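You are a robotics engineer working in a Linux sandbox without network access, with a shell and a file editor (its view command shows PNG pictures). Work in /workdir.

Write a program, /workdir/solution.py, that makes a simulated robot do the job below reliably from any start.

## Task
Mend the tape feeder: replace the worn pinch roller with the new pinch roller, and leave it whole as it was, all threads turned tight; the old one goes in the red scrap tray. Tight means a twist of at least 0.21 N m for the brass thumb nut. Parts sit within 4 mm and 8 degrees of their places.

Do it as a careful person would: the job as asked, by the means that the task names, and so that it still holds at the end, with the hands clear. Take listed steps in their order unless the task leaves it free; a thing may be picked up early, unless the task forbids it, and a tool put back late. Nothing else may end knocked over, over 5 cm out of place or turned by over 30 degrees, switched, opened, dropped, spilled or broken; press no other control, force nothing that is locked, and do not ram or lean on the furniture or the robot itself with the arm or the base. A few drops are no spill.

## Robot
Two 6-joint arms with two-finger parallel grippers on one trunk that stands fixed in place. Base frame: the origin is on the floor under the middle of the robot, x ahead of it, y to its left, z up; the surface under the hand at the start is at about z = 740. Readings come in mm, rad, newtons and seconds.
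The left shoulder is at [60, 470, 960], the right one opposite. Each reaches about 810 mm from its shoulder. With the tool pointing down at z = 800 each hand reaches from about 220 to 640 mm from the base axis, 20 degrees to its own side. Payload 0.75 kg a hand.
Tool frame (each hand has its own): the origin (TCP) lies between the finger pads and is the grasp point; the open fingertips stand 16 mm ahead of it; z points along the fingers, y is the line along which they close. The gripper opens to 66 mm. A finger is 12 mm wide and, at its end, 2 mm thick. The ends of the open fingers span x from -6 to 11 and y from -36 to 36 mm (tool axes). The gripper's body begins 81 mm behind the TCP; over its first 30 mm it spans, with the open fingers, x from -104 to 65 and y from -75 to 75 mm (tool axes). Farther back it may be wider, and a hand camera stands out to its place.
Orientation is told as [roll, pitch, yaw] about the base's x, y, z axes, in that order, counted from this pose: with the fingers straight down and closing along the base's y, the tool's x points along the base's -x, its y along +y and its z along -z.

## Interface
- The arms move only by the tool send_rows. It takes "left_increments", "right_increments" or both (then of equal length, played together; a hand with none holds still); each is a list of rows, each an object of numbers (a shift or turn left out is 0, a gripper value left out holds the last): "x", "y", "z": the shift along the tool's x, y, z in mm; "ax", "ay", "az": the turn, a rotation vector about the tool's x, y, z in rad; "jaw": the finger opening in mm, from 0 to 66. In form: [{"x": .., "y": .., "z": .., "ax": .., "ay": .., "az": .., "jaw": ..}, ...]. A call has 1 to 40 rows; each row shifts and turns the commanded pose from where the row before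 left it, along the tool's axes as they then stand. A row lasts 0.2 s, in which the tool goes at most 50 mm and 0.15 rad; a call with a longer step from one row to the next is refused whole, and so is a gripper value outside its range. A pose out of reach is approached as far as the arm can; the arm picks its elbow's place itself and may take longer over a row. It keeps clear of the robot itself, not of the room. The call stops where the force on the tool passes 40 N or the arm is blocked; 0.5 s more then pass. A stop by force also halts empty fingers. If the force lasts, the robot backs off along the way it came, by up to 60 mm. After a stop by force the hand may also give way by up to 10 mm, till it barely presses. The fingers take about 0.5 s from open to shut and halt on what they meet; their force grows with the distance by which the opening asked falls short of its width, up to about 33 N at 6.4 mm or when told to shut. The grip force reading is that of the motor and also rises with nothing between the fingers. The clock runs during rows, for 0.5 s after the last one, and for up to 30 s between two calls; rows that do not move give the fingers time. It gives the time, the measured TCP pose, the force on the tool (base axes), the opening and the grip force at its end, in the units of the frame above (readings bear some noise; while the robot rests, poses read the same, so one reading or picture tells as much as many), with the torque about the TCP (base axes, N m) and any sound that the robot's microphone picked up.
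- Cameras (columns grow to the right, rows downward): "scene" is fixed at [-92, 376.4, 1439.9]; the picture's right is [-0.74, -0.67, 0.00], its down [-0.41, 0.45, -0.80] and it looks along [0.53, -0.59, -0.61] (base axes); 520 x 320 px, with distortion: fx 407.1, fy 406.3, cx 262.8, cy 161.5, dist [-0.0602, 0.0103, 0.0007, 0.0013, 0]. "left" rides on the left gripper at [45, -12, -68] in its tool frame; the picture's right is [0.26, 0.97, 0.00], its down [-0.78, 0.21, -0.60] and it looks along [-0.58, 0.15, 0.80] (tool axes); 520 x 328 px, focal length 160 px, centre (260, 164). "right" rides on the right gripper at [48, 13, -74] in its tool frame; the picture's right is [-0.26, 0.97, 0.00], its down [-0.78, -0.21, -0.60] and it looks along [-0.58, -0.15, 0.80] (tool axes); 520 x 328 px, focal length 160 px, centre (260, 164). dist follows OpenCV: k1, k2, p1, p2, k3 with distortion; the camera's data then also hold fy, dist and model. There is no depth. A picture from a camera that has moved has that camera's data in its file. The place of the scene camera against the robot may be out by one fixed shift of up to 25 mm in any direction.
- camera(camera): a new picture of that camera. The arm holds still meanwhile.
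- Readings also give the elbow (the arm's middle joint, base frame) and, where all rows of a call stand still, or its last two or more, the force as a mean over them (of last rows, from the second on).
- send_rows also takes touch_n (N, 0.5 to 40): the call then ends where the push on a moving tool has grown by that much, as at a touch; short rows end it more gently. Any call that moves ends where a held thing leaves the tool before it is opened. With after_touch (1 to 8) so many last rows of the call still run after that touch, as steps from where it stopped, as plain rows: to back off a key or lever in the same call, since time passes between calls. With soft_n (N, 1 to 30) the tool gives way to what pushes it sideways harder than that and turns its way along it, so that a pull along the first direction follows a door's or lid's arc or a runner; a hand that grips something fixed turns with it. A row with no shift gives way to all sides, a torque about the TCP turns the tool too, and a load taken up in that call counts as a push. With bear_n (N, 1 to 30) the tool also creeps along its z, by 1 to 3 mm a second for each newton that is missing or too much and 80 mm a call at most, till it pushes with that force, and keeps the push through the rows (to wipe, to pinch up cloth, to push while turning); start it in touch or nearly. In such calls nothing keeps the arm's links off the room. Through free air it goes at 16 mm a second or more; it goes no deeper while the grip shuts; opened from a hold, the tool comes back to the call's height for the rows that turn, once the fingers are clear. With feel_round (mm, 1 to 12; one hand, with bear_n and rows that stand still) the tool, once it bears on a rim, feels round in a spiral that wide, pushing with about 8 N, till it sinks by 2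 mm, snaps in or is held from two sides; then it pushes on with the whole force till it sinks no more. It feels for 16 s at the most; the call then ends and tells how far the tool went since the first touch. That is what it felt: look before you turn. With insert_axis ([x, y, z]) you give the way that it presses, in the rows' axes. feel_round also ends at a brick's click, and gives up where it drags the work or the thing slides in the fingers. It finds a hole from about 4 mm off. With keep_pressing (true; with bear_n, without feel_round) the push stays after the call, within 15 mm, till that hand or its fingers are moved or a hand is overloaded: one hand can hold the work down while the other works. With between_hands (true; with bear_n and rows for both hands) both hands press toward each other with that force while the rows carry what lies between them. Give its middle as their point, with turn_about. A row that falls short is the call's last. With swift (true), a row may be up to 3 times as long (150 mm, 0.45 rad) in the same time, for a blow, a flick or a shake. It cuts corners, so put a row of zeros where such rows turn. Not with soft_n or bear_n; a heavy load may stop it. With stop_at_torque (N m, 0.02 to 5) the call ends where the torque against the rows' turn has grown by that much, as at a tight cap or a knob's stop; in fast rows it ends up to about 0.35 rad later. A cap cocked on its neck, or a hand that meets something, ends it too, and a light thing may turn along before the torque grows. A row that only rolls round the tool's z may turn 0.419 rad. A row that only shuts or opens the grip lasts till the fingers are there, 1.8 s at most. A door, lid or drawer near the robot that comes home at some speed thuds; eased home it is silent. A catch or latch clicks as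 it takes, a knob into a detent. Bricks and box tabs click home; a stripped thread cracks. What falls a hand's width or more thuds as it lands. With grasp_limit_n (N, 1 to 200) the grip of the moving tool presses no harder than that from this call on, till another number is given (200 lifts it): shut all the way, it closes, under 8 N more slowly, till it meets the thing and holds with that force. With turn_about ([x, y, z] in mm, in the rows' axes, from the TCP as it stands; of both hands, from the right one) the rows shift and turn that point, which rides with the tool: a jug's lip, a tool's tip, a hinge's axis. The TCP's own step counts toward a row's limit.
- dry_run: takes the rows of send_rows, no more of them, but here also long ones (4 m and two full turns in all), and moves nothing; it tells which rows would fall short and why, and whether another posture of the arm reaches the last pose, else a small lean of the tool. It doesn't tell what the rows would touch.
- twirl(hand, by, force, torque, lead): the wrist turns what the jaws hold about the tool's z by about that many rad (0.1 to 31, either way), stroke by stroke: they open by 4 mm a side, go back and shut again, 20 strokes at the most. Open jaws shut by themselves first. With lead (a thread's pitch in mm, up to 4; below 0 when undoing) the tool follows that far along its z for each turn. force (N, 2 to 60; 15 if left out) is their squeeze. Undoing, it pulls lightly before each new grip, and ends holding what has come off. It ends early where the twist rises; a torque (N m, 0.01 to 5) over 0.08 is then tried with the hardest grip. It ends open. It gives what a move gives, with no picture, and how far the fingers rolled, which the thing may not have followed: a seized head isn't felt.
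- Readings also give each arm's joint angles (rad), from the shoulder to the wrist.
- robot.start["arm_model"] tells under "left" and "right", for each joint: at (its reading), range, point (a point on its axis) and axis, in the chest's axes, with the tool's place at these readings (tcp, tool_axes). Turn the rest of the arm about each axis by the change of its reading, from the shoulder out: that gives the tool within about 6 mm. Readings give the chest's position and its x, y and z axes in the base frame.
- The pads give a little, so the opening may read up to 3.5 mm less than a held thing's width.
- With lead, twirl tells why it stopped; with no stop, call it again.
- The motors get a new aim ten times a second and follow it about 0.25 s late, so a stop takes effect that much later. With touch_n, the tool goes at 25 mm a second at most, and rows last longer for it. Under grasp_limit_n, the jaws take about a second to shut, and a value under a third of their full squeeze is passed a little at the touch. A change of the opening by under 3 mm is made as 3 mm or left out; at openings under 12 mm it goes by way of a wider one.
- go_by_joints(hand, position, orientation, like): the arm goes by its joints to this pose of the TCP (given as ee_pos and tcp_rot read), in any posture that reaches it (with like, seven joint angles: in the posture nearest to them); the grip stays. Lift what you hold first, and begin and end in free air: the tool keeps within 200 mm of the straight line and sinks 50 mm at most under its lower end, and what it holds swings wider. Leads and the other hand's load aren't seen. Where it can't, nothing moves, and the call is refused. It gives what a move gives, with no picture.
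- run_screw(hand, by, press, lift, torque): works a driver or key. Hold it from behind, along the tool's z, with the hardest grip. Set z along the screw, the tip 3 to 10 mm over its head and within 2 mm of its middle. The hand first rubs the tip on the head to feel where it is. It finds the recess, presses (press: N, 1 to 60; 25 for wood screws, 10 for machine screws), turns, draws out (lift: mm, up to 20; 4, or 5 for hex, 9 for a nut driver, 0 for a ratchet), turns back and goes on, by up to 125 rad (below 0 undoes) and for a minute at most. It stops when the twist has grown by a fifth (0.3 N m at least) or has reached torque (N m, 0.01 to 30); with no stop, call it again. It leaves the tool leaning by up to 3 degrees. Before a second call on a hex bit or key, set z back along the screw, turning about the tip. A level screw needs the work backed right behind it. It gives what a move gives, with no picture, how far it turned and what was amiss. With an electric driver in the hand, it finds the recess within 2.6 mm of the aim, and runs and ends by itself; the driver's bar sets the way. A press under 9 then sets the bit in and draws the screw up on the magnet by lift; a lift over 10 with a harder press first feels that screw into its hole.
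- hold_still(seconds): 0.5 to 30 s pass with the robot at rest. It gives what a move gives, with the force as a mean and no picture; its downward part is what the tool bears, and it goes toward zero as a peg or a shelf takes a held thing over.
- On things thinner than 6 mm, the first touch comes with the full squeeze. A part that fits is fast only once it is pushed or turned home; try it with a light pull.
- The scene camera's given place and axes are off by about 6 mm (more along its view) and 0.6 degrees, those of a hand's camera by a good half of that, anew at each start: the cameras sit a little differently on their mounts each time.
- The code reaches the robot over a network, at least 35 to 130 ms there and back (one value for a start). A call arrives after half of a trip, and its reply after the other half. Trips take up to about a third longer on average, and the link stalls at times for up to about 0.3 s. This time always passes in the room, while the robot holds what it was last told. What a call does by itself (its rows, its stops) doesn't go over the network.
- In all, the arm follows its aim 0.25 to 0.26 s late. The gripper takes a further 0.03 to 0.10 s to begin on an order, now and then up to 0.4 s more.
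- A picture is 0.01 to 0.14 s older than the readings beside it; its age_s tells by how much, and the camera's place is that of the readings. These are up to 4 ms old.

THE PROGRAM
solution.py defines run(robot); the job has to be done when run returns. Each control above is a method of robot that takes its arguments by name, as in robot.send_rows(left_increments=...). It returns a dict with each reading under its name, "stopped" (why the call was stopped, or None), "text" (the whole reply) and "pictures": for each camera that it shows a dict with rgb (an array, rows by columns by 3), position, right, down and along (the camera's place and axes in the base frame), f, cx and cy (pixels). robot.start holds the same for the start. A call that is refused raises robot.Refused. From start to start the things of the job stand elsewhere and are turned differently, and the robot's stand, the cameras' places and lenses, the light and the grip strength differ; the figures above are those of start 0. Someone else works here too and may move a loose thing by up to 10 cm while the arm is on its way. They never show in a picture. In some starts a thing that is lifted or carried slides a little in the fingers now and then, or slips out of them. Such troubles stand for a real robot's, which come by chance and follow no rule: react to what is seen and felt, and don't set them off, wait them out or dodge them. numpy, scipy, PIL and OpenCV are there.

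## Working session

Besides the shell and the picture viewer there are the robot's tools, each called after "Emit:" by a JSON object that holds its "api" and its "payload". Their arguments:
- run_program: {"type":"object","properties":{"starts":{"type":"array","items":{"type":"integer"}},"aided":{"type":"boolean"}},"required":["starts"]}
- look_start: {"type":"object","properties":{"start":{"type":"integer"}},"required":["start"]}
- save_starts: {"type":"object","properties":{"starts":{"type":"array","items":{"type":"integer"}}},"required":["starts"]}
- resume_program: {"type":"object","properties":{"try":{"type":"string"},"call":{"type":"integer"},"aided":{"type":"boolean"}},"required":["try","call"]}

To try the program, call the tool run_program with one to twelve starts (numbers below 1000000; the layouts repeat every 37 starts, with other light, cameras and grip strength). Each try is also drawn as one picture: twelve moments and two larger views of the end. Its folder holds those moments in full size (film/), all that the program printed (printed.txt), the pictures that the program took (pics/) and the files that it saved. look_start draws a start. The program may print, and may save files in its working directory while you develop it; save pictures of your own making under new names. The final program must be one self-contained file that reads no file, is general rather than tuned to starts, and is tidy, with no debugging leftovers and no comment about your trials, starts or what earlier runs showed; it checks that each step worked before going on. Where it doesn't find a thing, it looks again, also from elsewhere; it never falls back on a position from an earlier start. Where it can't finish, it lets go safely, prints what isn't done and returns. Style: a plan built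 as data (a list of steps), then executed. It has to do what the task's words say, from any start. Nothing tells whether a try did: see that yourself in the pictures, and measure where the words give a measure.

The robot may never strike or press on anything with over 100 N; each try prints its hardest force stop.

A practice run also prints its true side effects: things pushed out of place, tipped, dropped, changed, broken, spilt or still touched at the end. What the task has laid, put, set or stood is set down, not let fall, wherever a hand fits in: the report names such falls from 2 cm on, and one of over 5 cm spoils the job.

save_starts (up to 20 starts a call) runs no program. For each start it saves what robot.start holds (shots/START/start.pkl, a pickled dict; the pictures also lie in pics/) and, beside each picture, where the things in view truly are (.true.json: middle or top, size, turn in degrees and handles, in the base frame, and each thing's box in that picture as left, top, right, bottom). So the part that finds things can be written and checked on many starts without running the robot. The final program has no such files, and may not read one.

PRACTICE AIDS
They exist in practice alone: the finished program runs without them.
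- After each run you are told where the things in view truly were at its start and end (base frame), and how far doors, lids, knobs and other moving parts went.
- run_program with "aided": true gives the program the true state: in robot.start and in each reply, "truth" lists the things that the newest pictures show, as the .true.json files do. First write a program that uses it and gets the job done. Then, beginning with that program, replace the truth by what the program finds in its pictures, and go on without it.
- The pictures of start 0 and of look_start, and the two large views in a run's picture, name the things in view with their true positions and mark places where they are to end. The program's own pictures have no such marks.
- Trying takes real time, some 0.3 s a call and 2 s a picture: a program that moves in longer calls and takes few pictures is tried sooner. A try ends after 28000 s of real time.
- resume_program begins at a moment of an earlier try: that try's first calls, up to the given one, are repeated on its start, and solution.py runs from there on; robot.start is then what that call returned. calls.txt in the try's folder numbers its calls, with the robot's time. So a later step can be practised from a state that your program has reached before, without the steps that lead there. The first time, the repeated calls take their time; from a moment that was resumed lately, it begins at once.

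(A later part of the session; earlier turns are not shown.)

```bash
cd /workdir; cat src/i_plan.py; cat dev/ctx.sh; cat dev/sum.py
```

```text
# ---------------------------------------------------------------- surveying

# x, y to the hand's own side, lean, and yaw away from the robot's middle.
LOOKOUTS = ((300, 420, 0.1, 0), (400, 430, -0.2, 0), (400, 220, 0.15, 0.4), (330, 200, -0.2, 0), (300, 200, -0.1, 0.8))
# Distance back from what is looked at, height, lean and yaw.
CLOSE_LOOKS = ((30, 175, 0, 0), (20, 175, 0, 1.4), (20, 175, 0, -1.4), (60, 160, 0.4, 0), (90, 210, -0.1, 0))


def look_around(cell):
    """Pictures of the whole table from high above it, from other places each time."""
    views, scatter = [], min(cell.surveys, 2)
    cell.surveys += 1
    for hand in cell.hands.values():
        make_way(cell, hand)
        for lookout in LOOKOUTS:
            x, y, lean, yaw = lookout + scatter * cell.random.uniform(-1, 1, 4) * (20, 25, 0.05, 0.3)
            place = np.array([x, -y * SIDE[hand.name], TABLE + 330])
            hand.travel(hand.within_reach(hand.tool_at(place, -yaw * SIDE[hand.name], lean)), jaw=66)
            views.append(hand.look())
            if hand.name not in cell.calibrated:
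                cell.learn_mount(views[-1])
    return views


def close_looks(cell, hand, pose):
    make_way(cell, hand)
    way = (pose[:3, 3] - SHOULDER[hand.name])[:2]
    for back, height, lean, yaw in CLOSE_LOOKS:
        place = SHOULDER[hand.name][:2] + way * min(1 - back / norm(way), 560 / norm(way))
        hand.travel(hand.within_reach(hand.tool_at(np.r_[place, TABLE + height], yaw, lean)))
        yield hand.look()


def calibrate(cell, hand):
    """Looks at the feeder in several postures, to learn where the hand and its camera truly are."""
    views, seen = [], []
    for view in close_looks(cell, hand, cell.calibration.feeder()):
        cell.learn_mount(view)
        views.append(view)
        seen.append(cell.learn_feeder(view, spot_feeder(cell, view) if sum(seen) < 2 else None))
    if sum(was_seen or cell.learn_feeder(view) for view, was_seen in zip(views, seen)) < 3:
        raise Trouble("the feeder is not where it was")
    cell.calibrated.add(hand.name)
    return views


def shows_paint(cell, overheads, part, pose):
    """Whether the part's body, were it in this pose, shows its paint in the pictures."""
    body, feeder, into_feeder = part.solids[0], Model(cell.feeder_solids()), inv(cell.calibration.feeder())
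    points, sums = carry(pose, np.vstack([0.4 * body.corners, 0.7 * body.corners])), np.zeros(2)
    for overhead in overheads:
        clear = ~feeder.hides(carry(into_feeder, points), carry(into_feeder, inv(overhead.into_camera)[:3, 3]))
        sums += overhead.matches(body.paint, points[None])[0, clear].sum(0)
    return sums[0] > 0.3 * sums[1]


def seek(cell, part, views, guesses):
    """Of the poses near these guesses, the one in which the part agrees best with all pictures, or None."""
    overheads, best = [Overhead(cell, view) for view in views], (0.45, None)
    for _ in range(2):
        for view, (guess, spread) in itertools.product(views, guesses):
            pose, share = cell.fit_pose(view, part, guess, spread, 12, 0.8)
            if share > best[0] and pose[2, 2] > 0.7 and shows_paint(cell, overheads, part, pose):
                shares = [cell.fit_pose(other, part, pose, part.sway(0.7), 1)[1] for other in views]
                best = max(best, (np.mean(sorted(shares)[-3:]), pose), key=lambda fit: fit[0])
        if best[1] is None:
            break
        guesses = [(best[1] @ shift(along * part.extent[0]), part.sway(3)) for along in (0, -0.12, 0.12, -0.25, 0.25)]
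    return best[1]


def colour_guesses(overheads, part, middle, ledges):
    """Where the part's colours lie near this middle, were it resting at each of these heights."""
    near = norm(MAP - middle[:2, 3]) < 110
    return [(pose, part.sway(4)) for ledge in ledges
            for score, pose in search(overheads, part.solids, TABLE + ledge + part.foot, near, on_table=False) if score > 0.3]


def seek_on_feeder(cell, part):
    """Looks whether a lost part lies on the feeder, in its place or on any ledge. Gives the pictures."""
    cell.calibration.loosen_feeder(1.0, 0.01)
    between = cell.calibration.feeder() @ shift(part.seat[0, 3] / 2)
    views = list(close_looks(cell, nearest_hand(cell, between), between))
    views = [view for view in views if cell.learn_feeder(view)] or views
    feeder, overheads = cell.calibration.feeder(), [Overhead(cell, view) for view in views]
    for overhead in overheads:
        overhead.block([solid for solid in cell.feeder_solids() if solid.paint == part.solids[0].paint], feeder)
    guesses = [(feeder @ raised(part.seat, height), part.sway(mm))
               for height, mm in ((part.thread / 2, 2), (part.entry - 3, 2), (0.7 * part.entry, 5))]
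    seen = seek(cell, part, views, guesses + colour_guesses(overheads, part, feeder, LEDGES))
    if seen is not None:
        note_on_feeder(cell, part, seen)
    return views


def seek_in_tray(cell, part):
    """Looks whether a lost part lies in the tray, or leans on its rim."""
    tray = cell.tray.pose
    views = list(close_looks(cell, nearest_hand(cell, tray), tray))
    guesses = [(tray @ shift(0, y, 4 + part.foot), [10, 8, 1.5, 0.02, 0.02, 0.15]) for y in (-24, 0, 24)]
    for pose, spread in colour_guesses([Overhead(cell, view) for view in views], part, tray, (4, 16)):
        guesses += [(pose @ frame(axes=ry(lean)), spread) for lean in (-0.3, 0, 0.3)]
    seen = seek(cell, part, views, guesses)
    if seen is not None:
        part.pose = resting(seen)


def lost_near(cell, pose):
    return [part for part in cell.parts.values() if cell.pose_of(part) is None and part.grip is None
            and part.last_seen is not None and pose is not None and norm(part.last_seen - pose[:2, 3]) < 130]


def survey(cell):
    """Finds out where everything is."""
    views = look_around(cell)
    find_feeder(cell, views)
    for hand in cell.hands.values():
        if hand.name not in cell.calibrated:
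            views += calibrate(cell, hand)
    for part in lost_near(cell, cell.calibration.feeder()):
        views += seek_on_feeder(cell, part)
    map_table(cell, views)
    for part in lost_near(cell, cell.tray.pose):
        seek_in_tray(cell, part)


def free_hands(cell):
    """Sets down what the hands hold, lets go of what they only touch, and takes them out of the way."""
    for hand in sorted(cell.hands.values(), key=lambda hand: hand.pose()[2, 3]):
        if hand.held and not grips(hand, hand.held):
            hand.held.lose(hand.pose()[:3, 3])
            hand.held = None
        if hand.held:
            put_on_table(cell, hand)
        elif hand.reading("grasp_force") > 5:
            hand.jaw(min(hand.reading("opening") + 16, 66))
    make_way(cell)


# --------------------------------------------------------------------- job

def take_stock(cell):
    check_seen(cell, cell.tray, cell.parts["new roller"])


def take_off(cell, part):
    check_seen(cell, part)
    if part.fitted is not None and part.thread:
        put_on_table(cell, unscrew(cell, part))
    elif not lies_on_table(cell, part) and not in_tray(cell, part):
        goals = table_goals(cell, part, [nearest_hand(cell, cell.pose_of(part)).name], keep_middle_free=True)
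        put_on_table(cell, bring(cell, part, goals), goals)


def scrap(cell, part):
    take_stock(cell)
    if not in_tray(cell, part):
        put_in_tray(cell, bring(cell, part, tray_goals(cell, part)))


def fit(cell, part):
    if part.fitted is None:
        insert(cell, bring(cell, part, [(0, cell.calibration.feeder() @ part.seat)]))


def fasten(cell, nut):
    fit(cell, nut)
    screw_down(cell, nut)


PLAN = [
    ("look over the table", survey),
    ("find the scrap tray and the new roller", take_stock),
    ("take off the first thumb nut", take_off, "first nut"),
    ("take off the second thumb nut", take_off, "second nut"),
    ("take off the pressure bridge", take_off, "bridge"),
    ("put the worn roller in the scrap tray", scrap, "worn roller"),
    ("lay the new roller in the feeder", fit, "new roller"),
    ("put the pressure bridge back", fit, "bridge"),
    ("screw the first thumb nut tight", fasten, "first nut"),
    ("screw the second thumb nut tight", fasten, "second nut"),
    ("take the hands away", make_way),
]
TRIES = 9


def carry_out(cell, task, step, *names):
    """Does one step of the plan. After any trouble it frees the hands, looks at everything anew and tries again."""
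    for attempt in range(TRIES):
        try:
            if attempt:
                free_hands(cell)
                survey(cell)
            step(cell, *[cell.parts[name] for name in names])
            return True
        except Trouble as trouble:
            print(f"Trying to {task}: {trouble}.")
    return False


def run(robot):
    cell = Cell(robot)
    for k, step in enumerate(PLAN):
        if not carry_out(cell, *step):
            carry_out(cell, "let go", free_hands)
            print("Not done: " + "; ".join(task for task, *_ in PLAN[k:]) + ".")
            return
    print("The feeder is mended.")
#!/bin/bash
# ctx.sh run start line n
sed -n "$(($3-${4:-10})),$3p" /workdir/runs/$1_start$2/out.txt | grep -v "  nudge" | cut -c1-${5:-290}
from lg import *
import re,os
def summ(d,detail=True):
    txt=open(d+'/out.txt').read(); L,M=pickle.load(open(d+'/log.pkl','rb')); marks=sorted((v[0],k) for k,v in M.items())
    step=lambda i:[k for n,k in marks if n<=i][-1].split()[0]
    tight=re.findall(r'TIGHT (\S+) lean (\S+)',txt)
    n=0; ns=[]
    for l in txt.split('\n'):
        if l.startswith('      nudge'): n+=1
        elif l.startswith('  settle'): ns.append(n); n=0
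    num=lambda s:np.array(s.split(),float)
    take=np.array([num(m) for m in re.findall(r'  take . t \S+ inF \[.*?\] miss \[(.*?)\]',txt)]).reshape(-1,3); back=np.array([num(m) for m in re.findall(r'  back . t \S+ inF \[.*?\] miss \[(.*?)\]',txt)]).reshape(-1,3)
    ok='mended' in txt[-200:]
    print(os.path.basename(d),'OK' if ok else 'FAIL','tight',' '.join('%s/%s'%t for t in tight),'nudges mean %.1f max %d'%(np.mean(ns or [0]),max(ns or [0])),*(('take z %.1f..%.1f'%(take[:,2].min(),take[:,2].max()),'back z %.1f..%.1f xy %.1f'%(back[:,2].min(),back[:,2].max(),norm(back[:,:2]).max())) if len(back) else ()))
    last={}; ev=[]
    for i,e in enumerate(L):
        for t in e[2].get('truth') or []:
            if 'centre' in t and not re.search('pinch|bridge|brass|drive',t['name']):
                k=t['name']; v=np.r_[t['centre'],t['yaw']]
                if k in last and (norm(v[:3]-last[k][1][:3])>2.5 or abs(wrap(v[3]-last[k][1][3],360))>2.5): ev.append('%s[%s:%d-%d] %.0fmm %.0f°'%(k.split()[-1],step(i),last[k][2],i,norm(v[:3]-last[k][1][:3]),wrap(v[3]-last[k][1][3],360))); last[k]=(i,v,i)
                else: last[k]=(*last.get(k,(i,v))[:2],i)
        for s in re.findall(r'(?i)^.*(?:sound|thud|crack|click).*$',e[2].get('text',''),re.M): ev.append('%d %s'%(i,s[:60]))
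    if ev: print('    moved',' | '.join(ev[:12]))
    for k,l in enumerate(txt.split('\n')):
        if l.startswith(('Trying','Traceback')): print('    %d %s'%(k+1,l[7:130]))
if __name__=='__main__':
    for a in sys.argv[1:]:
        for d in sorted(glob.glob('/workdir/runs/%s*'%a),key=lambda d:int(d.split('start')[1])):
            if '_' not in a or d.endswith(a): summ(d)
```

```bash
cd /workdir; sed -n '500,800p' runs/032_start1013/out.txt | grep -v "  nudge" | cut -c1-220 | head -220; ls runs/032_start1013
```

```text
      step l t 529.5 inF [  5.    1.9 104.7] miss [0.5 0.7 1.1] [ 0.2 -0.  -0.1] lag [ -2 -59   1   4 -10  -3] q6 2.18 F [10.1, -15.2, -2.3] [0.17, 0.09, -0.06] jaw 35.6 33.2
      step l t 530.8 inF [ 5.5  3.3 97.9] miss [-0.7  1.6 -3.7] [ 0.2  0.  -0. ] lag [  3  -4 -22   2   9  -3] q6 2.18 F [0.5, -0.7, -0.3] [0.06, -0.01, 0.02] jaw 35.6 33.1
      step l t 531.6 inF [ 5.3  4.1 94.7] miss [-1.5  1.7 -1.2] [ 0.4  0.3 -0.3] lag [  3  -6 -19   0   5   2] q6 2.18 F [-3.8, 5.8, -0.8] [0.1, 0.04, 0.0] jaw 35.6 32.8
      step l t 532.9 inF [ 5.   4.  89.4] miss [-1.5  1.4 -3.3] [0.5 0.4 0. ] lag [  2 -11 -16  -3  -8   5] q6 2.18 F [-7.4, 10.7, 0.1] [0.15, 0.17, -0.06] jaw 35.6 33.0
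      step l t 534.1 inF [ 5.   3.2 84.3] miss [-0.8  1.2 -3.2] [0.5 0.3 0. ] lag [  2 -14   1   0 -11   5] q6 2.18 F [0.0, 2.2, 0.8] [0.12, 0.13, -0.04] jaw 35.6 33.3
      step l t 534.9 inF [ 4.9  2.9 79.8] miss [-0.5  1.  -2.5] [0.2 0.2 0.3] lag [  3 -16  -8   2  -2   1] q6 2.19 F [1.8, -1.9, 0.2] [0.13, 0.11, -0.05] jaw 35.6 33.2
      step l t 536.2 inF [ 4.1  3.  75.3] miss [-0.8  0.3 -2.5] [ 0.   0.2 -0.2] lag [  3 -10 -12  -3   1   0] q6 2.17 F [2.7, -4.4, 1.9] [0.16, 0.05, -0.02] jaw 35.6 32.6
      step l t 537.0 inF [ 3.8  2.5 74.9] miss [-0.5 -0.2  1.6] [-0.1 -0.2 -0.1] lag [  1  -3 -17   1  -1   6] q6 2.18 F [-1.4, 3.2, 2.5] [0.14, 0.2, -0.12] jaw 35.6 33.3
      step l t 538.0 inF [ 3.6  2.4 74.8] miss [-0.5 -0.5  2.8] [-0.  -0.3 -0.1] lag [ -5  -2 -16   7  -1   3] q6 2.18 F [-1.7, 3.6, 5.6] [0.37, 0.04, -0.1] jaw 35.6 33.1
  lower l t 538.0 inF [ 3.6  2.4 74.8] miss [-0.5 -0.5  2.8] [-0.  -0.3 -0.1] lag [ -5  -2 -16   7  -1   3] q6 2.18 F [-1.7, 3.6, 5.6] [0.37, 0.04, -0.1] jaw 35.6 33.1
  [pic 61 call 344 left]
     truth [394.0, -91.0, 794.0] -111.0 [('new pinch', [-0.4, 0.9, 66.0], 69.0, 113), ('pressure ', [346.8, 349.5, 11.0], 179.0, 0), ('brass thu', [330.2, 183.5, 6.0], -171.0, 0), ('brass thu', [359.9, 64.2, 6.0], -168.0
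     fit 14 share 0.56 [-0.1  0.2  0.3] [ 0.4  0.1 -0. ]
     fit 2 share 0.81 [-0.8 -0.6  1. ] [-0.1 -0.8  0.1]
     seen new pinch roller [-0.8 -0.6  1. ] True
==== MARK 7 call 344 t 541.1
  STEP put the pressure bridge back
  WAY pressure bridge right lean 0 grasp [-20.   0.   8.] direct
  travel l t 550.6 inF [442.4 267.3 323.1] miss [ 0.8 -2.7  3.1] [-0.1 -0.7 -0.1] lag [-14 -23   5   1   3 -15] q6 0.03 F [5.1, -1.4, 2.6] [-0.09, -0.14, 0.04] jaw 53.5 0.0
  travel r t 555.5 inF [-358.1 -328.    83.7] miss [ 1.1 -1.9  0. ] [-0.2 -0.2  0.1] lag [ 0 -8  2  3 -2 -1] q6 -0.21 F [4.0, 0.0, 2.2] [0.04, 0.22, 0.01] jaw 45.5 0.1
  [pic 62 call 350 right]
     truth [394.0, -91.0, 794.0] -111.0 [('new pinch', [-0.4, 0.9, 66.0], 69.0, 113), ('pressure ', [346.8, 349.5, 11.0], 179.0, 0), ('brass thu', [330.2, 183.5, 6.0], -171.0, 0), ('brass thu', [359.9, 64.2, 6.0], -168.0
     fit 5 share 0.97 [-0.3 -2.3  0.1] [-0.2  0.6 -0.3]
  [pic 63 call 352 right]
     truth [394.0, -91.0, 794.0] -111.0 [('new pinch', [-0.4, 0.9, 66.0], 69.0, 113), ('pressure ', [346.8, 349.5, 11.0], 179.0, 0), ('brass thu', [330.2, 183.5, 6.0], -171.0, 0), ('brass thu', [359.9, 64.2, 6.0], -168.0
     fit 5 share 0.96 [-0.1  0.1 -0.9] [-0.2  0.3  0. ]
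  CLOSE_IN True cost 0.00
  settle r t 558.5 inF [-359.5 -326.7   27.9] miss [-0.3 -0.6 -0.1] [-0.1  0.  -0.1] lag [  2  -6 -13   4   3  -6] q6 -0.20 F [-11.1, 0.3, 1.8] [-0.04, -0.22, 0.0] jaw 45.5 0.0
  settle r t 559.4 inF [-359.4 -327.    23.4] miss [ 0.  -0.6  0.4] [-0.1  0.  -0.1] lag [ 0 -6 -5  4 -6  0] q6 -0.20 F [-5.6, 0.2, 1.9] [0.0, 0.19, 0.03] jaw 45.5 0.0
  lift True r t 563.2 inF [-358.9 -327.3   27.9] miss [0. 0. 0.] [0. 0. 0.] lag [ -1 -53  -4   4   8  -1] q6 -0.20 F [10.9, -2.0, -7.1] [-0.03, -0.19, -0.03] jaw 27.4 33.4
  [pic 64 call 359 right]
     truth [394.0, -91.0, 794.0] -111.0 [('new pinch', [-0.4, 0.9, 66.0], 69.0, 113), ('pressure ', [347.7, 349.8, 16.0], 179.0, 0), ('brass thu', [330.2, 183.5, 6.0], -171.0, 0), ('brass thu', [359.9, 64.2, 6.0], -168.0
     fit 5 share 0.93 [0.9 0.3 1.4] [0.5 0.4 0.3]
     grip True [-20.5   0.3   7.2] z axis [-0.01 -0.01 -1.  ]
  DETOUR 3 room 37 direct 9
  travel r t 571.0 inF [-22.2   1.9 153.7] miss [-2.5 -0.9 -1.4] [-0.5  0.2  0.2] lag [-2 -4 -7  1 -8 -5] q6 -0.44 F [-2.9, -3.8, 0.6] [-0.13, 0.21, -0.04] jaw 27.4 33.1
  [pic 65 call 363 right]
     truth [394.0, -91.0, 794.0] -111.0 [('new pinch', [-0.4, 0.9, 66.0], 69.0, 113), ('pressure ', [1.7, -1.5, 138.0], -111.0, 4), ('brass thu', [330.2, 183.5, 6.0], -171.0, 0), ('brass thu', [359.9, 64.2, 6.0], -168.0,
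     fit 14 share 0.70 [0.7 0.6 0.1] [ 0.  -0.   0.1]
     fit 5 share 0.75 [ 0.5 -0.3 -2.1] [ 0.6  3.3 -0.4]
     grip True [-20.9   0.    9.3] z axis [-0.07 -0.02 -1.  ]
  settle r t 575.0 inF [-21.6  -0.3 127.5] miss [ 0.3 -0.3 -0.5] [-0.1 -0.  -0.2] lag [  2 -45 -14   3  -3  -8] q6 -0.45 F [0.3, 0.4, -4.8] [-0.19, 0.14, 0.0] jaw 27.4 32.8
  [pic 66 call 368 right]
     truth [394.0, -91.0, 794.0] -111.0 [('new pinch', [-0.4, 0.9, 66.0], 69.0, 113), ('pressure ', [-0.4, 0.9, 113.0], -111.0, 2), ('brass thu', [330.2, 183.5, 6.0], -171.0, 0), ('brass thu', [359.9, 64.2, 6.0], -168.0,
     fit 14 share 0.78 [0.1 0.1 0.2] [0.4 0.1 0.3]
     fit 5 share 0.65 [-0.5  0.   0.1] [-0.3 -0.2 -0. ]
     fit 5 share 0.65 [-0.5  0.   0.1] [-0.5 -0.2 -0. ]
     grip True [-20.4   0.    9.2] z axis [-0.06 -0.01 -1.  ]
  settle r t 577.5 inF [-21.   -0.2 123.5] miss [ 0.2 -0.1  0.1] [-0.1 -0.1  0.3] lag [ -3  -4 -14   4  -3  -1] q6 -0.46 F [-6.1, -6.5, -0.1] [-0.24, 0.1, -0.02] jaw 27.4 32.2
      step r t 578.5 inF [-21.1   0.1 121.6] miss [-0.1 -0.1  0.1] [ 0.1  0.  -0. ] lag [-1 -4 -3  0 -2  7] q6 -0.46 F [0.7, 2.4, 1.8] [-0.21, 0.12, 0.02] jaw 27.4 33.6
      step r t 579.4 inF [-21.9   0.1 119. ] miss [-0.4 -0.8 -0.5] [ 0.1  0.1 -0.1] lag [ 3 -3 -6 -3  0  7] q6 -0.46 F [1.8, 2.2, 1.8] [-0.24, 0.14, 0.02] jaw 27.4 33.2
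      step r t 580.5 inF [-21.4   0.7 116.4] miss [-0.8 -0.2 -0.6] [ 0.1  0.1 -0.1] lag [  2  -4 -18  -3   0   5] q6 -0.46 F [-3.3, -4.0, -0.3] [-0.1, 0.14, -0.05] jaw 27.4 32.9
      step r t 581.3 inF [-20.2   0.3 116.3] miss [0.  0.8 1.9] [ 0.2 -0.1 -0.1] lag [  2  -2 -12  -2  -4   4] q6 -0.46 F [-1.4, -2.6, 1.2] [-0.14, 0.19, -0.01] jaw 27.4 32.7
      step r t 582.7 inF [-22.3   0.3 110.7] miss [-0.7 -1.1 -1.7] [-0.   0.2 -0.3] lag [-1 -5 -7 -3  0  3] q6 -0.46 F [-2.5, -1.6, 0.9] [0.07, -0.08, 0.07] jaw 27.4 33.1
      step r t 583.9 inF [-21.1  -0.2 108.9] miss [ 0.2 -0.3  0.2] [-0.   0.1  0.1] lag [  3  -5 -12  -2  -5  -1] q6 -0.46 F [-5.2, -6.1, 0.1] [-0.09, 0.13, -0.05] jaw 27.4 32.8
      step r t 585.3 inF [-20.4   0.2 107.7] miss [0.  0.5 1. ] [ 0.1 -0.1  0.4] lag [ 2 -4  0 -2 -4  4] q6 -0.47 F [-0.2, 1.6, 2.7] [-0.23, 0.18, -0.04] jaw 27.4 33.1
      step r t 586.4 inF [-21.8   0.5 103.9] miss [-0.8 -0.7 -0.8] [-0.   0.1  0. ] lag [-2 -4 -6 -2  0  8] q6 -0.46 F [-1.6, -1.9, 0.5] [0.11, -0.07, -0.01] jaw 27.4 33.1
      step r t 587.5 inF [-21.8   0.5 101.3] miss [-0.8 -0.7 -0.6] [-0.1  0.1 -0.2] lag [ -3  -4 -16  -1  -4   2] q6 -0.45 F [-5.4, -5.6, 0.1] [-0.14, 0.2, -0.08] jaw 27.4 33.2
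      step r t 588.3 inF [-21.2  -0.5 100.7] miss [ 0.4 -0.5  1.4] [ 0.1 -0.1  0.2] lag [ -1  -1 -14  -1  -4   0] q6 -0.46 F [-6.0, -6.0, 1.7] [-0.05, 0.11, 0.0] jaw 27.4 33.2
      step r t 589.3 inF [-20.8  -0.6 100.5] miss [ 0.6 -0.1  3.2] [ 0.3 -0.2  0.1] lag [ 4  3 -3 -1 -3 10] q6 -0.46 F [2.5, 2.2, 15.1] [-0.33, 0.4, 0.11] jaw 27.4 32.9
  lower r t 589.3 inF [-20.8  -0.6 100.5] miss [ 0.6 -0.1  3.6] [ 0.3 -0.2  0.1] lag [ 4  3 -3 -1 -3 10] q6 -0.46 F [2.5, 2.2, 15.1] [-0.33, 0.4, 0.11] jaw 27.4 32.9
  [pic 67 call 383 right]
     truth [394.0, -91.0, 794.0] -111.0 [('new pinch', [-0.4, 0.9, 66.0], 69.0, 113), ('pressure ', [-0.4, 0.9, 86.0], -111.0, 0), ('brass thu', [330.2, 183.5, 6.0], -171.0, 0), ('brass thu', [359.9, 64.2, 6.0], -168.0, 
     fit 19 share 0.70 [0.2 0.2 0.4] [ 0.7 -0.1  0.2]
     fit 5 share 0.71 [ 0.1 -1.   0.2] [-0.3 -0.1 -0.1]
     seen pressure bridge [ 0.1 -1.   0.2] True
==== MARK 8 call 383 t 592.4
  STEP screw the first thumb nut tight
  WAY thumb nut right lean 0 grasp [ 0.  0. 13.] direct
  travel r t 599.6 inF [-362.6  -58.7   78.9] miss [ 0.2 -0.4  1.8] [-0.1 -0.4 -0.3] lag [-2  9 -3  3 -2 -3] q6 0.01 F [0.8, 0.9, 3.1] [0.08, 0.23, -0.03] jaw 45.2 0.1
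  [pic 68 call 387 right]
     truth [394.0, -91.0, 794.0] -111.0 [('new pinch', [-0.4, 0.9, 66.0], 69.0, 113), ('pressure ', [-0.4, 0.9, 86.0], -111.0, 0), ('brass thu', [330.2, 183.5, 6.0], -171.0, 0), ('brass thu', [359.9, 64.2, 6.0], -168.0, 
     fit 2 share 0.88 [ 0.8 -1.4 -0.7] [-0.1 -0.3 -0. ]
  [pic 69 call 389 right]
     truth [394.0, -91.0, 794.0] -111.0 [('new pinch', [-0.4, 0.9, 66.0], 69.0, 113), ('pressure ', [-0.4, 0.9, 86.0], -111.0, 0), ('brass thu', [330.2, 183.5, 6.0], -171.0, 0), ('brass thu', [359.9, 64.2, 6.0], -168.0, 
     fit 2 share 0.90 [0.1 0.4 0.3] [ 0.1 -0.3  0. ]
  CLOSE_IN True cost 0.37
  settle r t 602.6 inF [-362.6  -60.5   22.5] miss [ 1.1 -0.1  0.7] [-0.1  0.1  0.1] lag [ -1   0   6   6 -10  -1] q6 0.00 F [1.0, -0.2, 4.2] [-0.04, 0.22, -0.03] jaw 45.2 0.0
  settle r t 604.3 inF [-363.4  -59.6   16.3] miss [-0.  -0.5 -0.5] [-0.1  0.1  0.1] lag [ 1 -1  2  7  2 -7] q6 0.00 F [2.1, -0.1, 4.2] [-0.04, 0.05, 0.02] jaw 45.2 0.0
  lift True r t 608.1 inF [-364.3  -59.    23.3] miss [0. 0. 0.] [0. 0. 0.] lag [  1 -30   3   4  -6  -7] q6 0.00 F [1.2, 0.2, -7.5] [0.03, -0.18, -0.07] jaw 26.1 33.1
  [pic 70 call 397 right]
     truth [394.0, -91.0, 794.0] -111.0 [('new pinch', [-0.4, 0.9, 66.0], 69.0, 113), ('pressure ', [-0.4, 0.9, 86.0], -111.0, 0), ('brass thu', [330.2, 183.5, 6.0], -171.0, 0), ('brass thu', [361.2, 63.7, 13.0], -168.0,
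     fit 2 share 0.92 [ 0.7 -0.1  1.3] [-0.5  0.5 -0. ]
     grip True [-0.7 -0.1 11.5] z axis [-0.01  0.01 -1.  ]
  [call 398 send_rows] stopped in row 5 (right hand): the held thing left the tool; the commanded pose is now the measured one ['heard: thud', 'stopped in row 5 (right hand): the held thing left the tool; the commanded p
Trying to screw the first thumb nut tight: the held thing left the tool.
==== MARK 8 recover 398 call 398 t 610.6
  travel r t 614.5 inF [-343.3  -26.3  318.5] miss [ 0.1 -1.1 -1.5] [ 0.1 -0.   0. ] lag [  8 -23 -20   1   8   1] q6 -0.07 F [0.2, 0.1, -4.9] [0.01, -0.16, 0.0] jaw 15.8 0.1
  travel l t 616.8 inF [462.1 267.2 332.7] miss [-0.1 -2.1  2.7] [-0.2 -0.3  0.1] lag [-10 -22   4   0  -8  -3] q6 0.24 F [5.7, -0.5, 3.4] [-0.02, 0.13, -0.05] jaw 66.0 0.0
  [pic 71 call 404 left]
     truth [394.0, -91.0, 794.0] -111.0 [('new pinch', [-0.4, 0.9, 66.0], 69.0, 113), ('pressure ', [-0.4, 0.9, 86.0], -111.0, 0), ('brass thu', [330.2, 183.5, 6.0], -171.0, 0), ('brass thu', [316.4, 24.0, 6.0], -151.0, 
  travel l t 619.4 inF [517.6 176.4 330.8] miss [-0.4  1.8  0.8] [-0.1 -0.2  0.1] lag [  3   2 -15   1   5  -1] q6 0.02 F [-7.5, -0.1, -5.0] [0.07, -0.08, 0.02] jaw 66.0 0.1
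  [pic 72 call 407 left]
     truth [394.0, -91.0, 794.0] -111.0 [('new pinch', [-0.4, 0.9, 66.0], 69.0, 113), ('pressure ', [-0.4, 0.9, 86.0], -111.0, 0), ('brass thu', [330.2, 183.5, 6.0], -171.0, 0), ('brass thu', [316.4, 24.0, 6.0], -151.0, 
  travel l t 623.0 inF [271.5  89.8 330. ] miss [-0.4  0.  -0. ] [0.1 0.3 0.4] lag [ 2 -6 -9  1 -9 -3] q6 0.41 F [-6.5, 5.5, -3.8] [0.03, 0.18, -0.03] jaw 66.0 0.0
  [pic 73 call 410 left]
     truth [394.0, -91.0, 794.0] -111.0 [('new pinch', [-0.4, 0.9, 66.0], 69.0, 113), ('pressure ', [-0.4, 0.9, 86.0], -111.0, 0), ('brass thu', [330.2, 183.5, 6.0], -171.0, 0), ('brass thu', [316.4, 24.0, 6.0], -151.0, 
  travel l t 625.6 inF [252.6 169.9 331.1] miss [2.1 0.1 1.1] [-0.4 -0.5 -0. ] lag [  6 -35  -1   1  10  -2] q6 0.12 F [6.9, -6.0, 2.9] [-0.07, -0.1, 0.07] jaw 66.0 0.2
  [pic 74 call 413 left]
     truth [394.0, -91.0, 794.0] -111.0 [('new pinch', [-0.4, 0.9, 66.0], 69.0, 113), ('pressure ', [-0.4, 0.9, 86.0], -111.0, 0), ('brass thu', [330.2, 183.5, 6.0], -171.0, 0), ('brass thu', [316.4, 24.0, 6.0], -151.0, 
  travel l t 628.2 inF [242.7 173.  332.9] miss [ 0.6 -0.6  2.9] [-0.4 -0.3 -0.1] lag [  3 -35   5   1  -5   8] q6 0.62 F [6.8, -6.4, 3.1] [0.09, 0.07, -0.04] jaw 66.0 0.1
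  [pic 75 call 416 left]
     truth [394.0, -91.0, 794.0] -111.0 [('new pinch', [-0.4, 0.9, 66.0], 69.0, 113), ('pressure ', [-0.4, 0.9, 86.0], -111.0, 0), ('brass thu', [330.2, 183.5, 6.0], -171.0, 0), ('brass thu', [316.4, 24.0, 6.0], -151.0, 
  travel l t 631.4 inF [444.6 264.5 322.4] miss [ 1.1 -1.2  2.4] [-0.  -0.5 -0.3] lag [ -8 -25   4   1  -3  -5] q6 0.02 F [5.8, -1.1, 3.8] [-0.05, 0.19, 0.01] jaw 66.0 0.0
  travel r t 633.5 inF [-323.   -26.5  331. ] miss [ 1.2 -0.5  1. ] [ 0.2 -0.1  0. ] lag [  8 -25   3   0  -4  12] q6 0.11 F [6.6, 1.3, 4.4] [-0.08, 0.2, -0.02] jaw 66.0 0.0
  [pic 76 call 421 right]
     truth [394.0, -91.0, 794.0] -111.0 [('new pinch', [-0.4, 0.9, 66.0], 69.0, 113), ('pressure ', [-0.4, 0.9, 86.0], -111.0, 0), ('brass thu', [330.2, 183.5, 6.0], -171.0, 0), ('brass thu', [316.4, 24.0, 6.0], -151.0, 
  travel r t 636.1 inF [-341.1 -117.4  330.1] miss [0.7 0.6 0.1] [-0.1 -0.2  0. ] lag [ -5  -1 -12   1   5   4] q6 0.18 F [-7.7, -0.8, -3.9] [0.09, -0.19, 0.03] jaw 66.0 0.1
  [pic 77 call 424 right]
     truth [394.0, -91.0, 794.0] -111.0 [('new pinch', [-0.4, 0.9, 66.0], 69.0, 113), ('pressure ', [-0.4, 0.9, 86.0], -111.0, 0), ('brass thu', [330.2, 183.5, 6.0], -171.0, 0), ('brass thu', [316.4, 24.0, 6.0], -151.0, 
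  travel r t 639.5 inF [-109.2  -61.3  329.1] miss [-0.3 -1.1 -0.9] [ 0.   0.4 -0.2] lag [  6  -3 -16  -2  -8   7] q6 0.56 F [-8.4, -5.4, -3.0] [-0.11, 0.17, 0.01] jaw 66.0 0.1
  [pic 78 call 427 right]
     truth [394.0, -91.0, 794.0] -111.0 [('new pinch', [-0.4, 0.9, 66.0], 69.0, 113), ('pressure ', [-0.4, 0.9, 86.0], -111.0, 0), ('brass thu', [330.2, 183.5, 6.0], -171.0, 0), ('brass thu', [316.4, 24.0, 6.0], -151.0, 
  travel r t 642.7 inF [-107.8    7.4  329.1] miss [ 0.4 -0.9 -0.9] [ 0.2 -0.2 -0.2] lag [  5   2 -23  -1  11  -6] q6 -0.14 F [-7.0, -7.9, -5.7] [0.16, -0.11, -0.02] jaw 66.0 0.0
  [pic 79 call 430 right]
     truth [394.0, -91.0, 794.0] -111.0 [('new pinch', [-0.4, 0.9, 66.0], 69.0, 113), ('pressure ', [-0.4, 0.9, 86.0], -111.0, 0), ('brass thu', [330.2, 183.5, 6.0], -171.0, 0), ('brass thu', [316.4, 24.0, 6.0], -151.0, 
  travel r t 646.0 inF [-131.    71.2  330.1] miss [-0.3  0.9  0.1] [ 0.3 -0.1 -0. ] lag [  2 -34  -2   0   1   5] q6 0.87 F [5.6, 7.3, 4.0] [-0.17, 0.12, 0.03] jaw 66.0 0.1
  [pic 80 call 433 right]
     truth [394.0, -91.0, 794.0] -111.0 [('new pinch', [-0.4, 0.9, 66.0], 69.0, 113), ('pressure ', [-0.4, 0.9, 86.0], -111.0, 0), ('brass thu', [330.2, 183.5, 6.0], -171.0, 0), ('brass thu', [316.4, 24.0, 6.0], -151.0, 
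     search blue [('0.36', (400, -92, 740, 68)), ('0.25', (384, -92, 740, 23)), ('0.22', (380, -92, 740, 112))]
     fit 19 share 0.47 [2.  4.7 3.8] [-0.2 -0.1  2. ]
     fit 19 share 0.49 [1.3 3.4 2.9] [-1.1  0.1  2.3]
     fit 19 share 0.51 [-3.7  5.  -2.3] [0.6 0.1 1.8]
     search red [('0.69', (412, -284, 740, 0)), ('0.61', (444, -292, 740, 90)), ('0.61', (380, -284, 740, 90))]
     fit 9 share 0.45 [-4.3 -1.9 -1.1] [-1.2  0.8 -2.3]
     fit 9 share 0.36 [-4.5 -1.4 -0.3] [-0.9 -0.1 -2.2]
     fit 9 share 0.46 [ 2.4 -3.2 -1.6] [-0.5  0.3 -1.8]
     fit 9 share 0.47 [-5.7 -3.2  1.1] [-1.   0.2 -2.4]
     fit 9 share 0.24 [-3.5  2.9 -0.2] [-0.2  1.7 -2.5]
     fit 9 share 0.18 [-2.3  2.6 -0.2] [-0.1  0.6 -2.3]
     fit 9 share 0.15 [-6.7  1.1  0.7] [ 0.3 -0.5 -3.1]
     fit 9 share 0.16 [-2.7  2.5 -1.1] [-0.2  0.2 -3.7]
     fit 9 share 0.23 [ 0.8 -2.6 -0.4] [ 1.1 -0.2 -2.2]
     fit 9 share 0.19 [ 1.6  3.3 -0.7] [-0.2 -0.2 -2.3]
     fit 9 share 0.29 [-6.8 -1.4 -0.6] [ 0.3  0.3 -2.5]
     fit 9 share 0.28 [ 6.9 -1.   1.2] [-0.  -0.3 -2.2]
     search wood [('0.61', (568, 92, 740, 90)), ('0.45', (576, 32, 740, 105)), ('0.39', (576, 104, 740, 45))]
     fit 3 share 0.35 [ 2.3  0.2 -0.2] [ 0.1  0.1 -3.3]
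     fit 3 share 0.30 [ 3.  -0.2  0.1] [ 0.1  0.  -3.7]
     fit 3 share 0.28 [ 4.7  0.6 -0.1] [ 0.1  0.  -3.7]
     fit 3 share 0.41 [ 1.4  2.9 -0.1] [ 0.1 -0.3 -3.1]
     fit 3 share 0.09 [-2.1 -0.2 -0. ] [-0.  -0.1 -1.1]
     fit 3 share 0.08 [0.2 0.4 0. ] [-0.  -0.   2.6]
     fit 3 share 0.08 [-1.5 -0.4 -0. ] [-0.   0.   3.6]
     fit 3 share 0.09 [-1.1  1.  -0.1] [-0.1  0.  -0.1]
     search brass [('0.79', (448, -472, 746, 0)), ('0.65', (508, -656, 746, 0)), ('0.65', (304, -400, 746, 0))]
     fit 2 share 0.50 [-3.5  2.7 -0.3] [-0.1 -0.   0. ]
     fit 2 share 0.48 [-1.8  3.3 -0.3] [0. 0. 0.]
     fit 2 share 0.60 [-0.5  4.7 -0.7] [-0.  0.  0.]
     fit 2 share 0.67 [-0.2  4.7 -0.7] [-0.  0.  0.]
     fit 2 share 0.26 [-1.  -2.8  0.1] [-0. -0. -0.]
     fit 2 share 0.21 [ 1.8 -3.2  0.4] [-0. -0.  0.]
     fit 2 share 0.26 [ 1.8 -1.3  0.2] [-0. -0. -0.]
     fit 2 share 0.42 [ 1.5 -0.7  0.3] [-0.1 -0.1 -0. ]
     fit 2 share 0.67 [-1.1  1.7 -0.3] [ 0. -0. -0.]
     fit 2 share 0.64 [-2.7  0.6 -0.3] [-0.  0. -0.]
     fit 2 share 0.87 [ 0.   3.2 -0.7] [-0.1  0.1  0. ]
     fit 2 share 0.71 [-0.   3.4 -0.4] [-0.1  0.1  0. ]
     search brass [('0.77', (304, -400, 746, 0)), ('0.53', (508, -656, 746, 0)), ('0.22', (356, -660, 746, 0))]
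     fit 2 share 0.67 [-1.1  1.7 -0.3] [ 0. -0. -0.]
     fit 2 share 0.64 [-2.8  0.6 -0.3] [ 0.   0.1 -0. ]
     fit 2 share 0.87 [ 0.   3.2 -0.7] [-0.1  0.1  0. ]
     fit 2 share 0.71 [-0.   3.4 -0.4] [-0.1  0.1  0. ]
     fit 2 share 0.26 [-1.  -2.7  0.1] [ 0. -0. -0.]
     fit 2 share 0.21 [ 1.8 -3.2  0.4] [ 0. -0.  0.]
     fit 2 share 0.26 [ 1.8 -1.4  0.3] [-0. -0. -0.]
     fit 2 share 0.44 [ 1.7 -0.8  0.3] [-0.1 -0.1 -0. ]
  MAP {'first nut': (304, -397, 746, 0), 'second nut': (448, -467, 746, 0), 'bridge': (395, -90, 832, 70), 'worn roller': (403, -283, 762, -1), 'new roller': (395, -90, 806, 70), 'tray': (412, -284, 740, 0), 'rest': (568
  WAY thumb nut right lean 0 grasp [ 0.  0. 13.] direct
  travel r t 663.3 inF [-319.9  -23.7   82.5] miss [ 1.8 -1.4  3.2] [-0.1 -0.2  0.2] lag [  3  10   5   2 -15   2] q6 -0.18 F [1.0, 0.1, 3.7] [-0.01, 0.18, -0.02] jaw 44.9 0.0
  [pic 81 call 436 right]
     truth [394.0, -91.0, 794.0] -111.0 [('new pinch', [-0.4, 0.9, 66.0], 69.0, 113), ('pressure ', [-0.4, 0.9, 86.0], -111.0, 0), ('brass thu', [330.2, 183.5, 6.0], -171.0, 0), ('brass thu', [316.4, 24.0, 6.0], -151.0, 
     fit 2 share 0.81 [-1.2  1.6 -0.8] [ 0.1 -0.3 -0. ]
  [pic 82 call 438 right]
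     truth [394.0, -91.0, 794.0] -111.0 [('new pinch', [-0.4, 0.9, 66.0], 69.0, 113), ('pressure ', [-0.4, 0.9, 86.0], -111.0, 0), ('brass thu', [330.2, 183.5, 6.0], -171.0, 0), ('brass thu', [316.4, 24.0, 6.0], -151.0, 
     fit 2 share 0.84 [ 0.2  0.8 -0.6] [ 0.  -0.2  0. ]
  CLOSE_IN True cost 0.02
  settle r t 666.3 inF [-318.2  -19.2   22.4] miss [-0.9 -0.7 -0.5] [-0.2  0.3 -0. ] lag [ -3  -1  -4   8  -8 -11] q6 -0.15 F [-2.4, -0.1, 3.6] [-0.08, 0.25, 0.01] jaw 44.9 0.1
  settle r t 667.2 inF [-317.2  -19.8   18.5] miss [ 0.  -0.   0.6] [ 0.1  0.  -0. ] lag [ 1  3 -4  0 -8 -2] q6 -0.16 F [-1.9, -0.5, 3.2] [-0.07, 0.21, 0.05] jaw 44.9 0.0
  lift True r t 670.7 inF [-316.6  -18.7   23.5] miss [0. 0. 0.] [0. 0. 0.] lag [ -2 -36 -11   5   7  -8] q6 -0.15 F [-2.3, -1.0, -6.9] [0.11, -0.2, -0.05] jaw 26.7 32.9
  [pic 83 call 445 right]
     truth [394.0, -91.0, 794.0] -111.0 [('new pinch', [-0.4, 0.9, 66.0], 69.0, 113), ('pressure ', [-0.4, 0.9, 86.0], -111.0, 0), ('brass thu', [330.2, 183.5, 6.0], -171.0, 0), ('brass thu', [315.8, 22.7, 12.0], -151.0,
     fit 2 share 0.90 [0.5 0.  1. ] [0.3 0.2 0. ]
     grip True [-0.1  0.  12.9] z axis [-0. -0. -1.]
  [call 446 send_rows] stopped in row 4 (right hand): the held thing left the tool; the commanded pose is now the measured one ['stopped in row 4 (right hand): the held thing left the tool; the commanded pose is now the 
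Trying to screw the first thumb nut tight: the held thing left the tool.
==== MARK 8 recover 446 call 446 t 672.6
  travel r t 677.8 inF [-341.2  -23.7  318.7] miss [-1.6  1.8 -1.3] [ 0.1 -0.3  0. ] lag [-11 -16 -25  -1  11  -2] q6 -0.06 F [0.5, 0.6, -4.4] [0.07, -0.11, -0.02] jaw 15.8 0.0
  travel l t 680.3 inF [451.1 245.1 327.8] miss [-0.2 -0.8 -2.2] [0.  0.2 0. ] lag [ -6  -1 -18  -1   1   1] q6 0.49 F [-4.6, 0.5, -3.7] [0.07, 0.18, -0.02] jaw 66.0 0.1
  [pic 84 call 453 left]
     truth [394.0, -91.0, 794.0] -111.0 [('new pinch', [-0.4, 0.9, 66.0], 69.0, 113), ('pressure ', [-0.4, 0.9, 86.0], -111.0, 0), ('brass thu', [330.2, 183.5, 6.0], -171.0, 0), ('brass thu', [317.0, 25.3, 6.0], -146.0, 
  travel l t 682.5 inF [519.9 228.5 328.8] miss [-1.3  0.2 -1.2] [ 0.1 -0.3 -0.5] lag [ -4   7 -24   2  12   2] q6 0.40 F [-6.3, 0.1, -3.8] [-0.01, -0.13, 0.0] jaw 66.0 0.1
  [pic 85 call 456 left]
     truth [394.0, -91.0, 794.0] -111.0 [('new pinch', [-0.4, 0.9, 66.0], 69.0, 113), ('pressure ', [-0.4, 0.9, 86.0], -111.0, 0), ('brass thu', [330.2, 183.5, 6.0], -171.0, 0), ('brass thu', [317.0, 25.3, 6.0], -146.0, 
  travel l t 685.9 inF [335.7  96.1 330.3] miss [-0.3 -0.3  0.3] [-0.1  0.1 -0. ] lag [  3  -3 -11  -1  -5  -5] q6 0.20 F [-7.2, 3.4, -3.4] [0.09, 0.13, -0.01] jaw 66.0 0.0
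  [pic 86 call 459 left]
     truth [394.0, -91.0, 794.0] -111.0 [('new pinch', [-0.4, 0.9, 66.0], 69.0, 113), ('pressure ', [-0.4, 0.9, 86.0], -111.0, 0), ('brass thu', [330.2, 183.5, 6.0], -171.0, 0), ('brass thu', [317.0, 25.3, 6.0], -146.0, 
  travel l t 688.5 inF [233.9 146.9 330.2] miss [0.4 1.1 0.2] [-0.  -0.1 -0. ] lag [  4  -1 -15   1   5   8] q6 0.50 F [-6.6, 5.8, -4.0] [-0.04, -0.18, 0.05] jaw 66.0 0.1
  [pic 87 call 462 left]
     truth [394.0, -91.0, 794.0] -111.0 [('new pinch', [-0.4, 0.9, 66.0], 69.0, 113), ('pressure ', [-0.4, 0.9, 86.0], -111.0, 0), ('brass thu', [330.2, 183.5, 6.0], -171.0, 0), ('brass thu', [317.0, 25.3, 6.0], -146.0, 
  travel l t 691.4 inF [202.7 160.2 329.7] miss [ 1.1 -0.5 -0.3] [-0.3 -0.  -0.1] lag [  5  -6 -11   0   1   9] q6 1.38 F [-5.4, 6.9, -3.7] [0.09, 0.05, -0.02] jaw 66.0 0.1
  [pic 88 call 465 left]
     truth [394.0, -91.0, 794.0] -111.0 [('new pinch', [-0.4, 0.9, 66.0], 69.0, 113), ('pressure ', [-0.4, 0.9, 86.0], -111.0, 0), ('brass thu', [330.2, 183.5, 6.0], -171.0, 0), ('brass thu', [317.0, 25.3, 6.0], -146.0, 
  travel l t 694.9 inF [444.9 262.9 321.5] miss [ 2.8 -1.5  1.5] [-0.2 -0.3 -0.1] lag [ -4 -31   7  -3  -1  -5] q6 0.02 F [6.0, -1.3, 3.5] [-0.01, 0.17, 0.02] jaw 66.0 0.1
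  travel r t 697.4 inF [-385.8   -7.9  330. ] miss [ 2.5 -0.2  0. ] [ 0.1 -0.1  0.1] lag [  2 -26   3   0  -1   1] q6 -0.48 F [4.3, 2.4, 3.8] [-0.09, 0.21, -0.03] jaw 66.0 0.1
  [pic 89 call 470 right]
     truth [394.0, -91.0, 794.0] -111.0 [('new pinch', [-0.4, 0.9, 66.0], 69.0, 113), ('pressure ', [-0.4, 0.9, 86.0], -111.0, 0), ('brass thu', [330.2, 183.5, 6.0], -171.0, 0), ('brass thu', [317.0, 25.3, 6.0], -146.0, 
  travel r t 700.5 inF [-342.3 -147.5  330. ] miss [-2.2 -1.4 -0. ] [-0.  -0.3 -0.2] lag [  1  10 -27  -1   9   6] q6 0.34 F [-7.4, 0.1, -4.7] [-0.01, -0.16, 0.01] jaw 66.0 0.0
  [pic 90 call 473 right]
     truth [394.0, -91.0, 794.0] -111.0 [('new pinch', [-0.4, 0.9, 66.0], 69.0, 113), ('pressure ', [-0.4, 0.9, 86.0], -111.0, 0), ('brass thu', [330.2, 183.5, 6.0], -171.0, 0), ('brass thu', [317.0, 25.3, 6.0], -146.0, 
  travel r t 704.1 inF [-138.2  -78.   329.5] miss [ 0.   0.4 -0.5] [ 0.2 -0.3  0. ] lag [  2   2 -21  -2   3  -5] q6 -0.16 F [-6.1, -3.8, -3.9] [0.08, 0.01, 0.01] jaw 66.0 0.0
  [pic 91 call 476 right]
     truth [394.0, -91.0, 794.0] -111.0 [('new pinch', [-0.4, 0.9, 66.0], 69.0, 113), ('pressure ', [-0.4, 0.9, 86.0], -111.0, 0), ('brass thu', [330.2, 183.5, 6.0], -171.0, 0), ('brass thu', [317.0, 25.3, 6.0], -146.0, 
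  travel r t 706.9 inF [-163.2   20.9  329.4] miss [ 1.4 -0.3 -0.6] [ 0.1 -0.4 -0.2] lag [  4 -33  -4   3  10   4] q6 0.48 F [7.3, 5.5, 2.3] [0.07, -0.19, 0.04] jaw 66.0 0.1
  [pic 92 call 479 right]
     truth [394.0, -91.0, 794.0] -111.0 [('new pinch', [-0.4, 0.9, 66.0], 69.0, 113), ('pressure ', [-0.4, 0.9, 86.0], -111.0, 0), ('brass thu', [330.2, 183.5, 6.0], -171.0, 0), ('brass thu', [317.0, 25.3, 6.0], -146.0, 
  travel r t 709.1 inF [-140.9   20.9  330.5] miss [-1.1  0.3  0.5] [ 0.  -0.  -0.1] lag [  0   1 -15   2  -7 -10] q6 0.27 F [-6.2, -6.4, -4.2] [-0.09, 0.2, -0.01] jaw 66.0 0.2
  [pic 93 call 482 right]
     truth [394.0, -91.0, 794.0] -111.0 [('new pinch', [-0.4, 0.9, 66.0], 69.0, 113), ('pressure ', [-0.4, 0.9, 86.0], -111.0, 0), ('brass thu', [330.2, 183.5, 6.0], -171.0, 0), ('brass thu', [317.0, 25.3, 6.0], -146.0, 
     search blue [('0.40', (400, -92, 740, 68)), ('0.24', (384, -88, 740, 23)), ('0.21', (412, -92, 740, 112))]
calls.txt
film
film.png
log.pkl
out.txt
pics
printed.txt
solution.py
```

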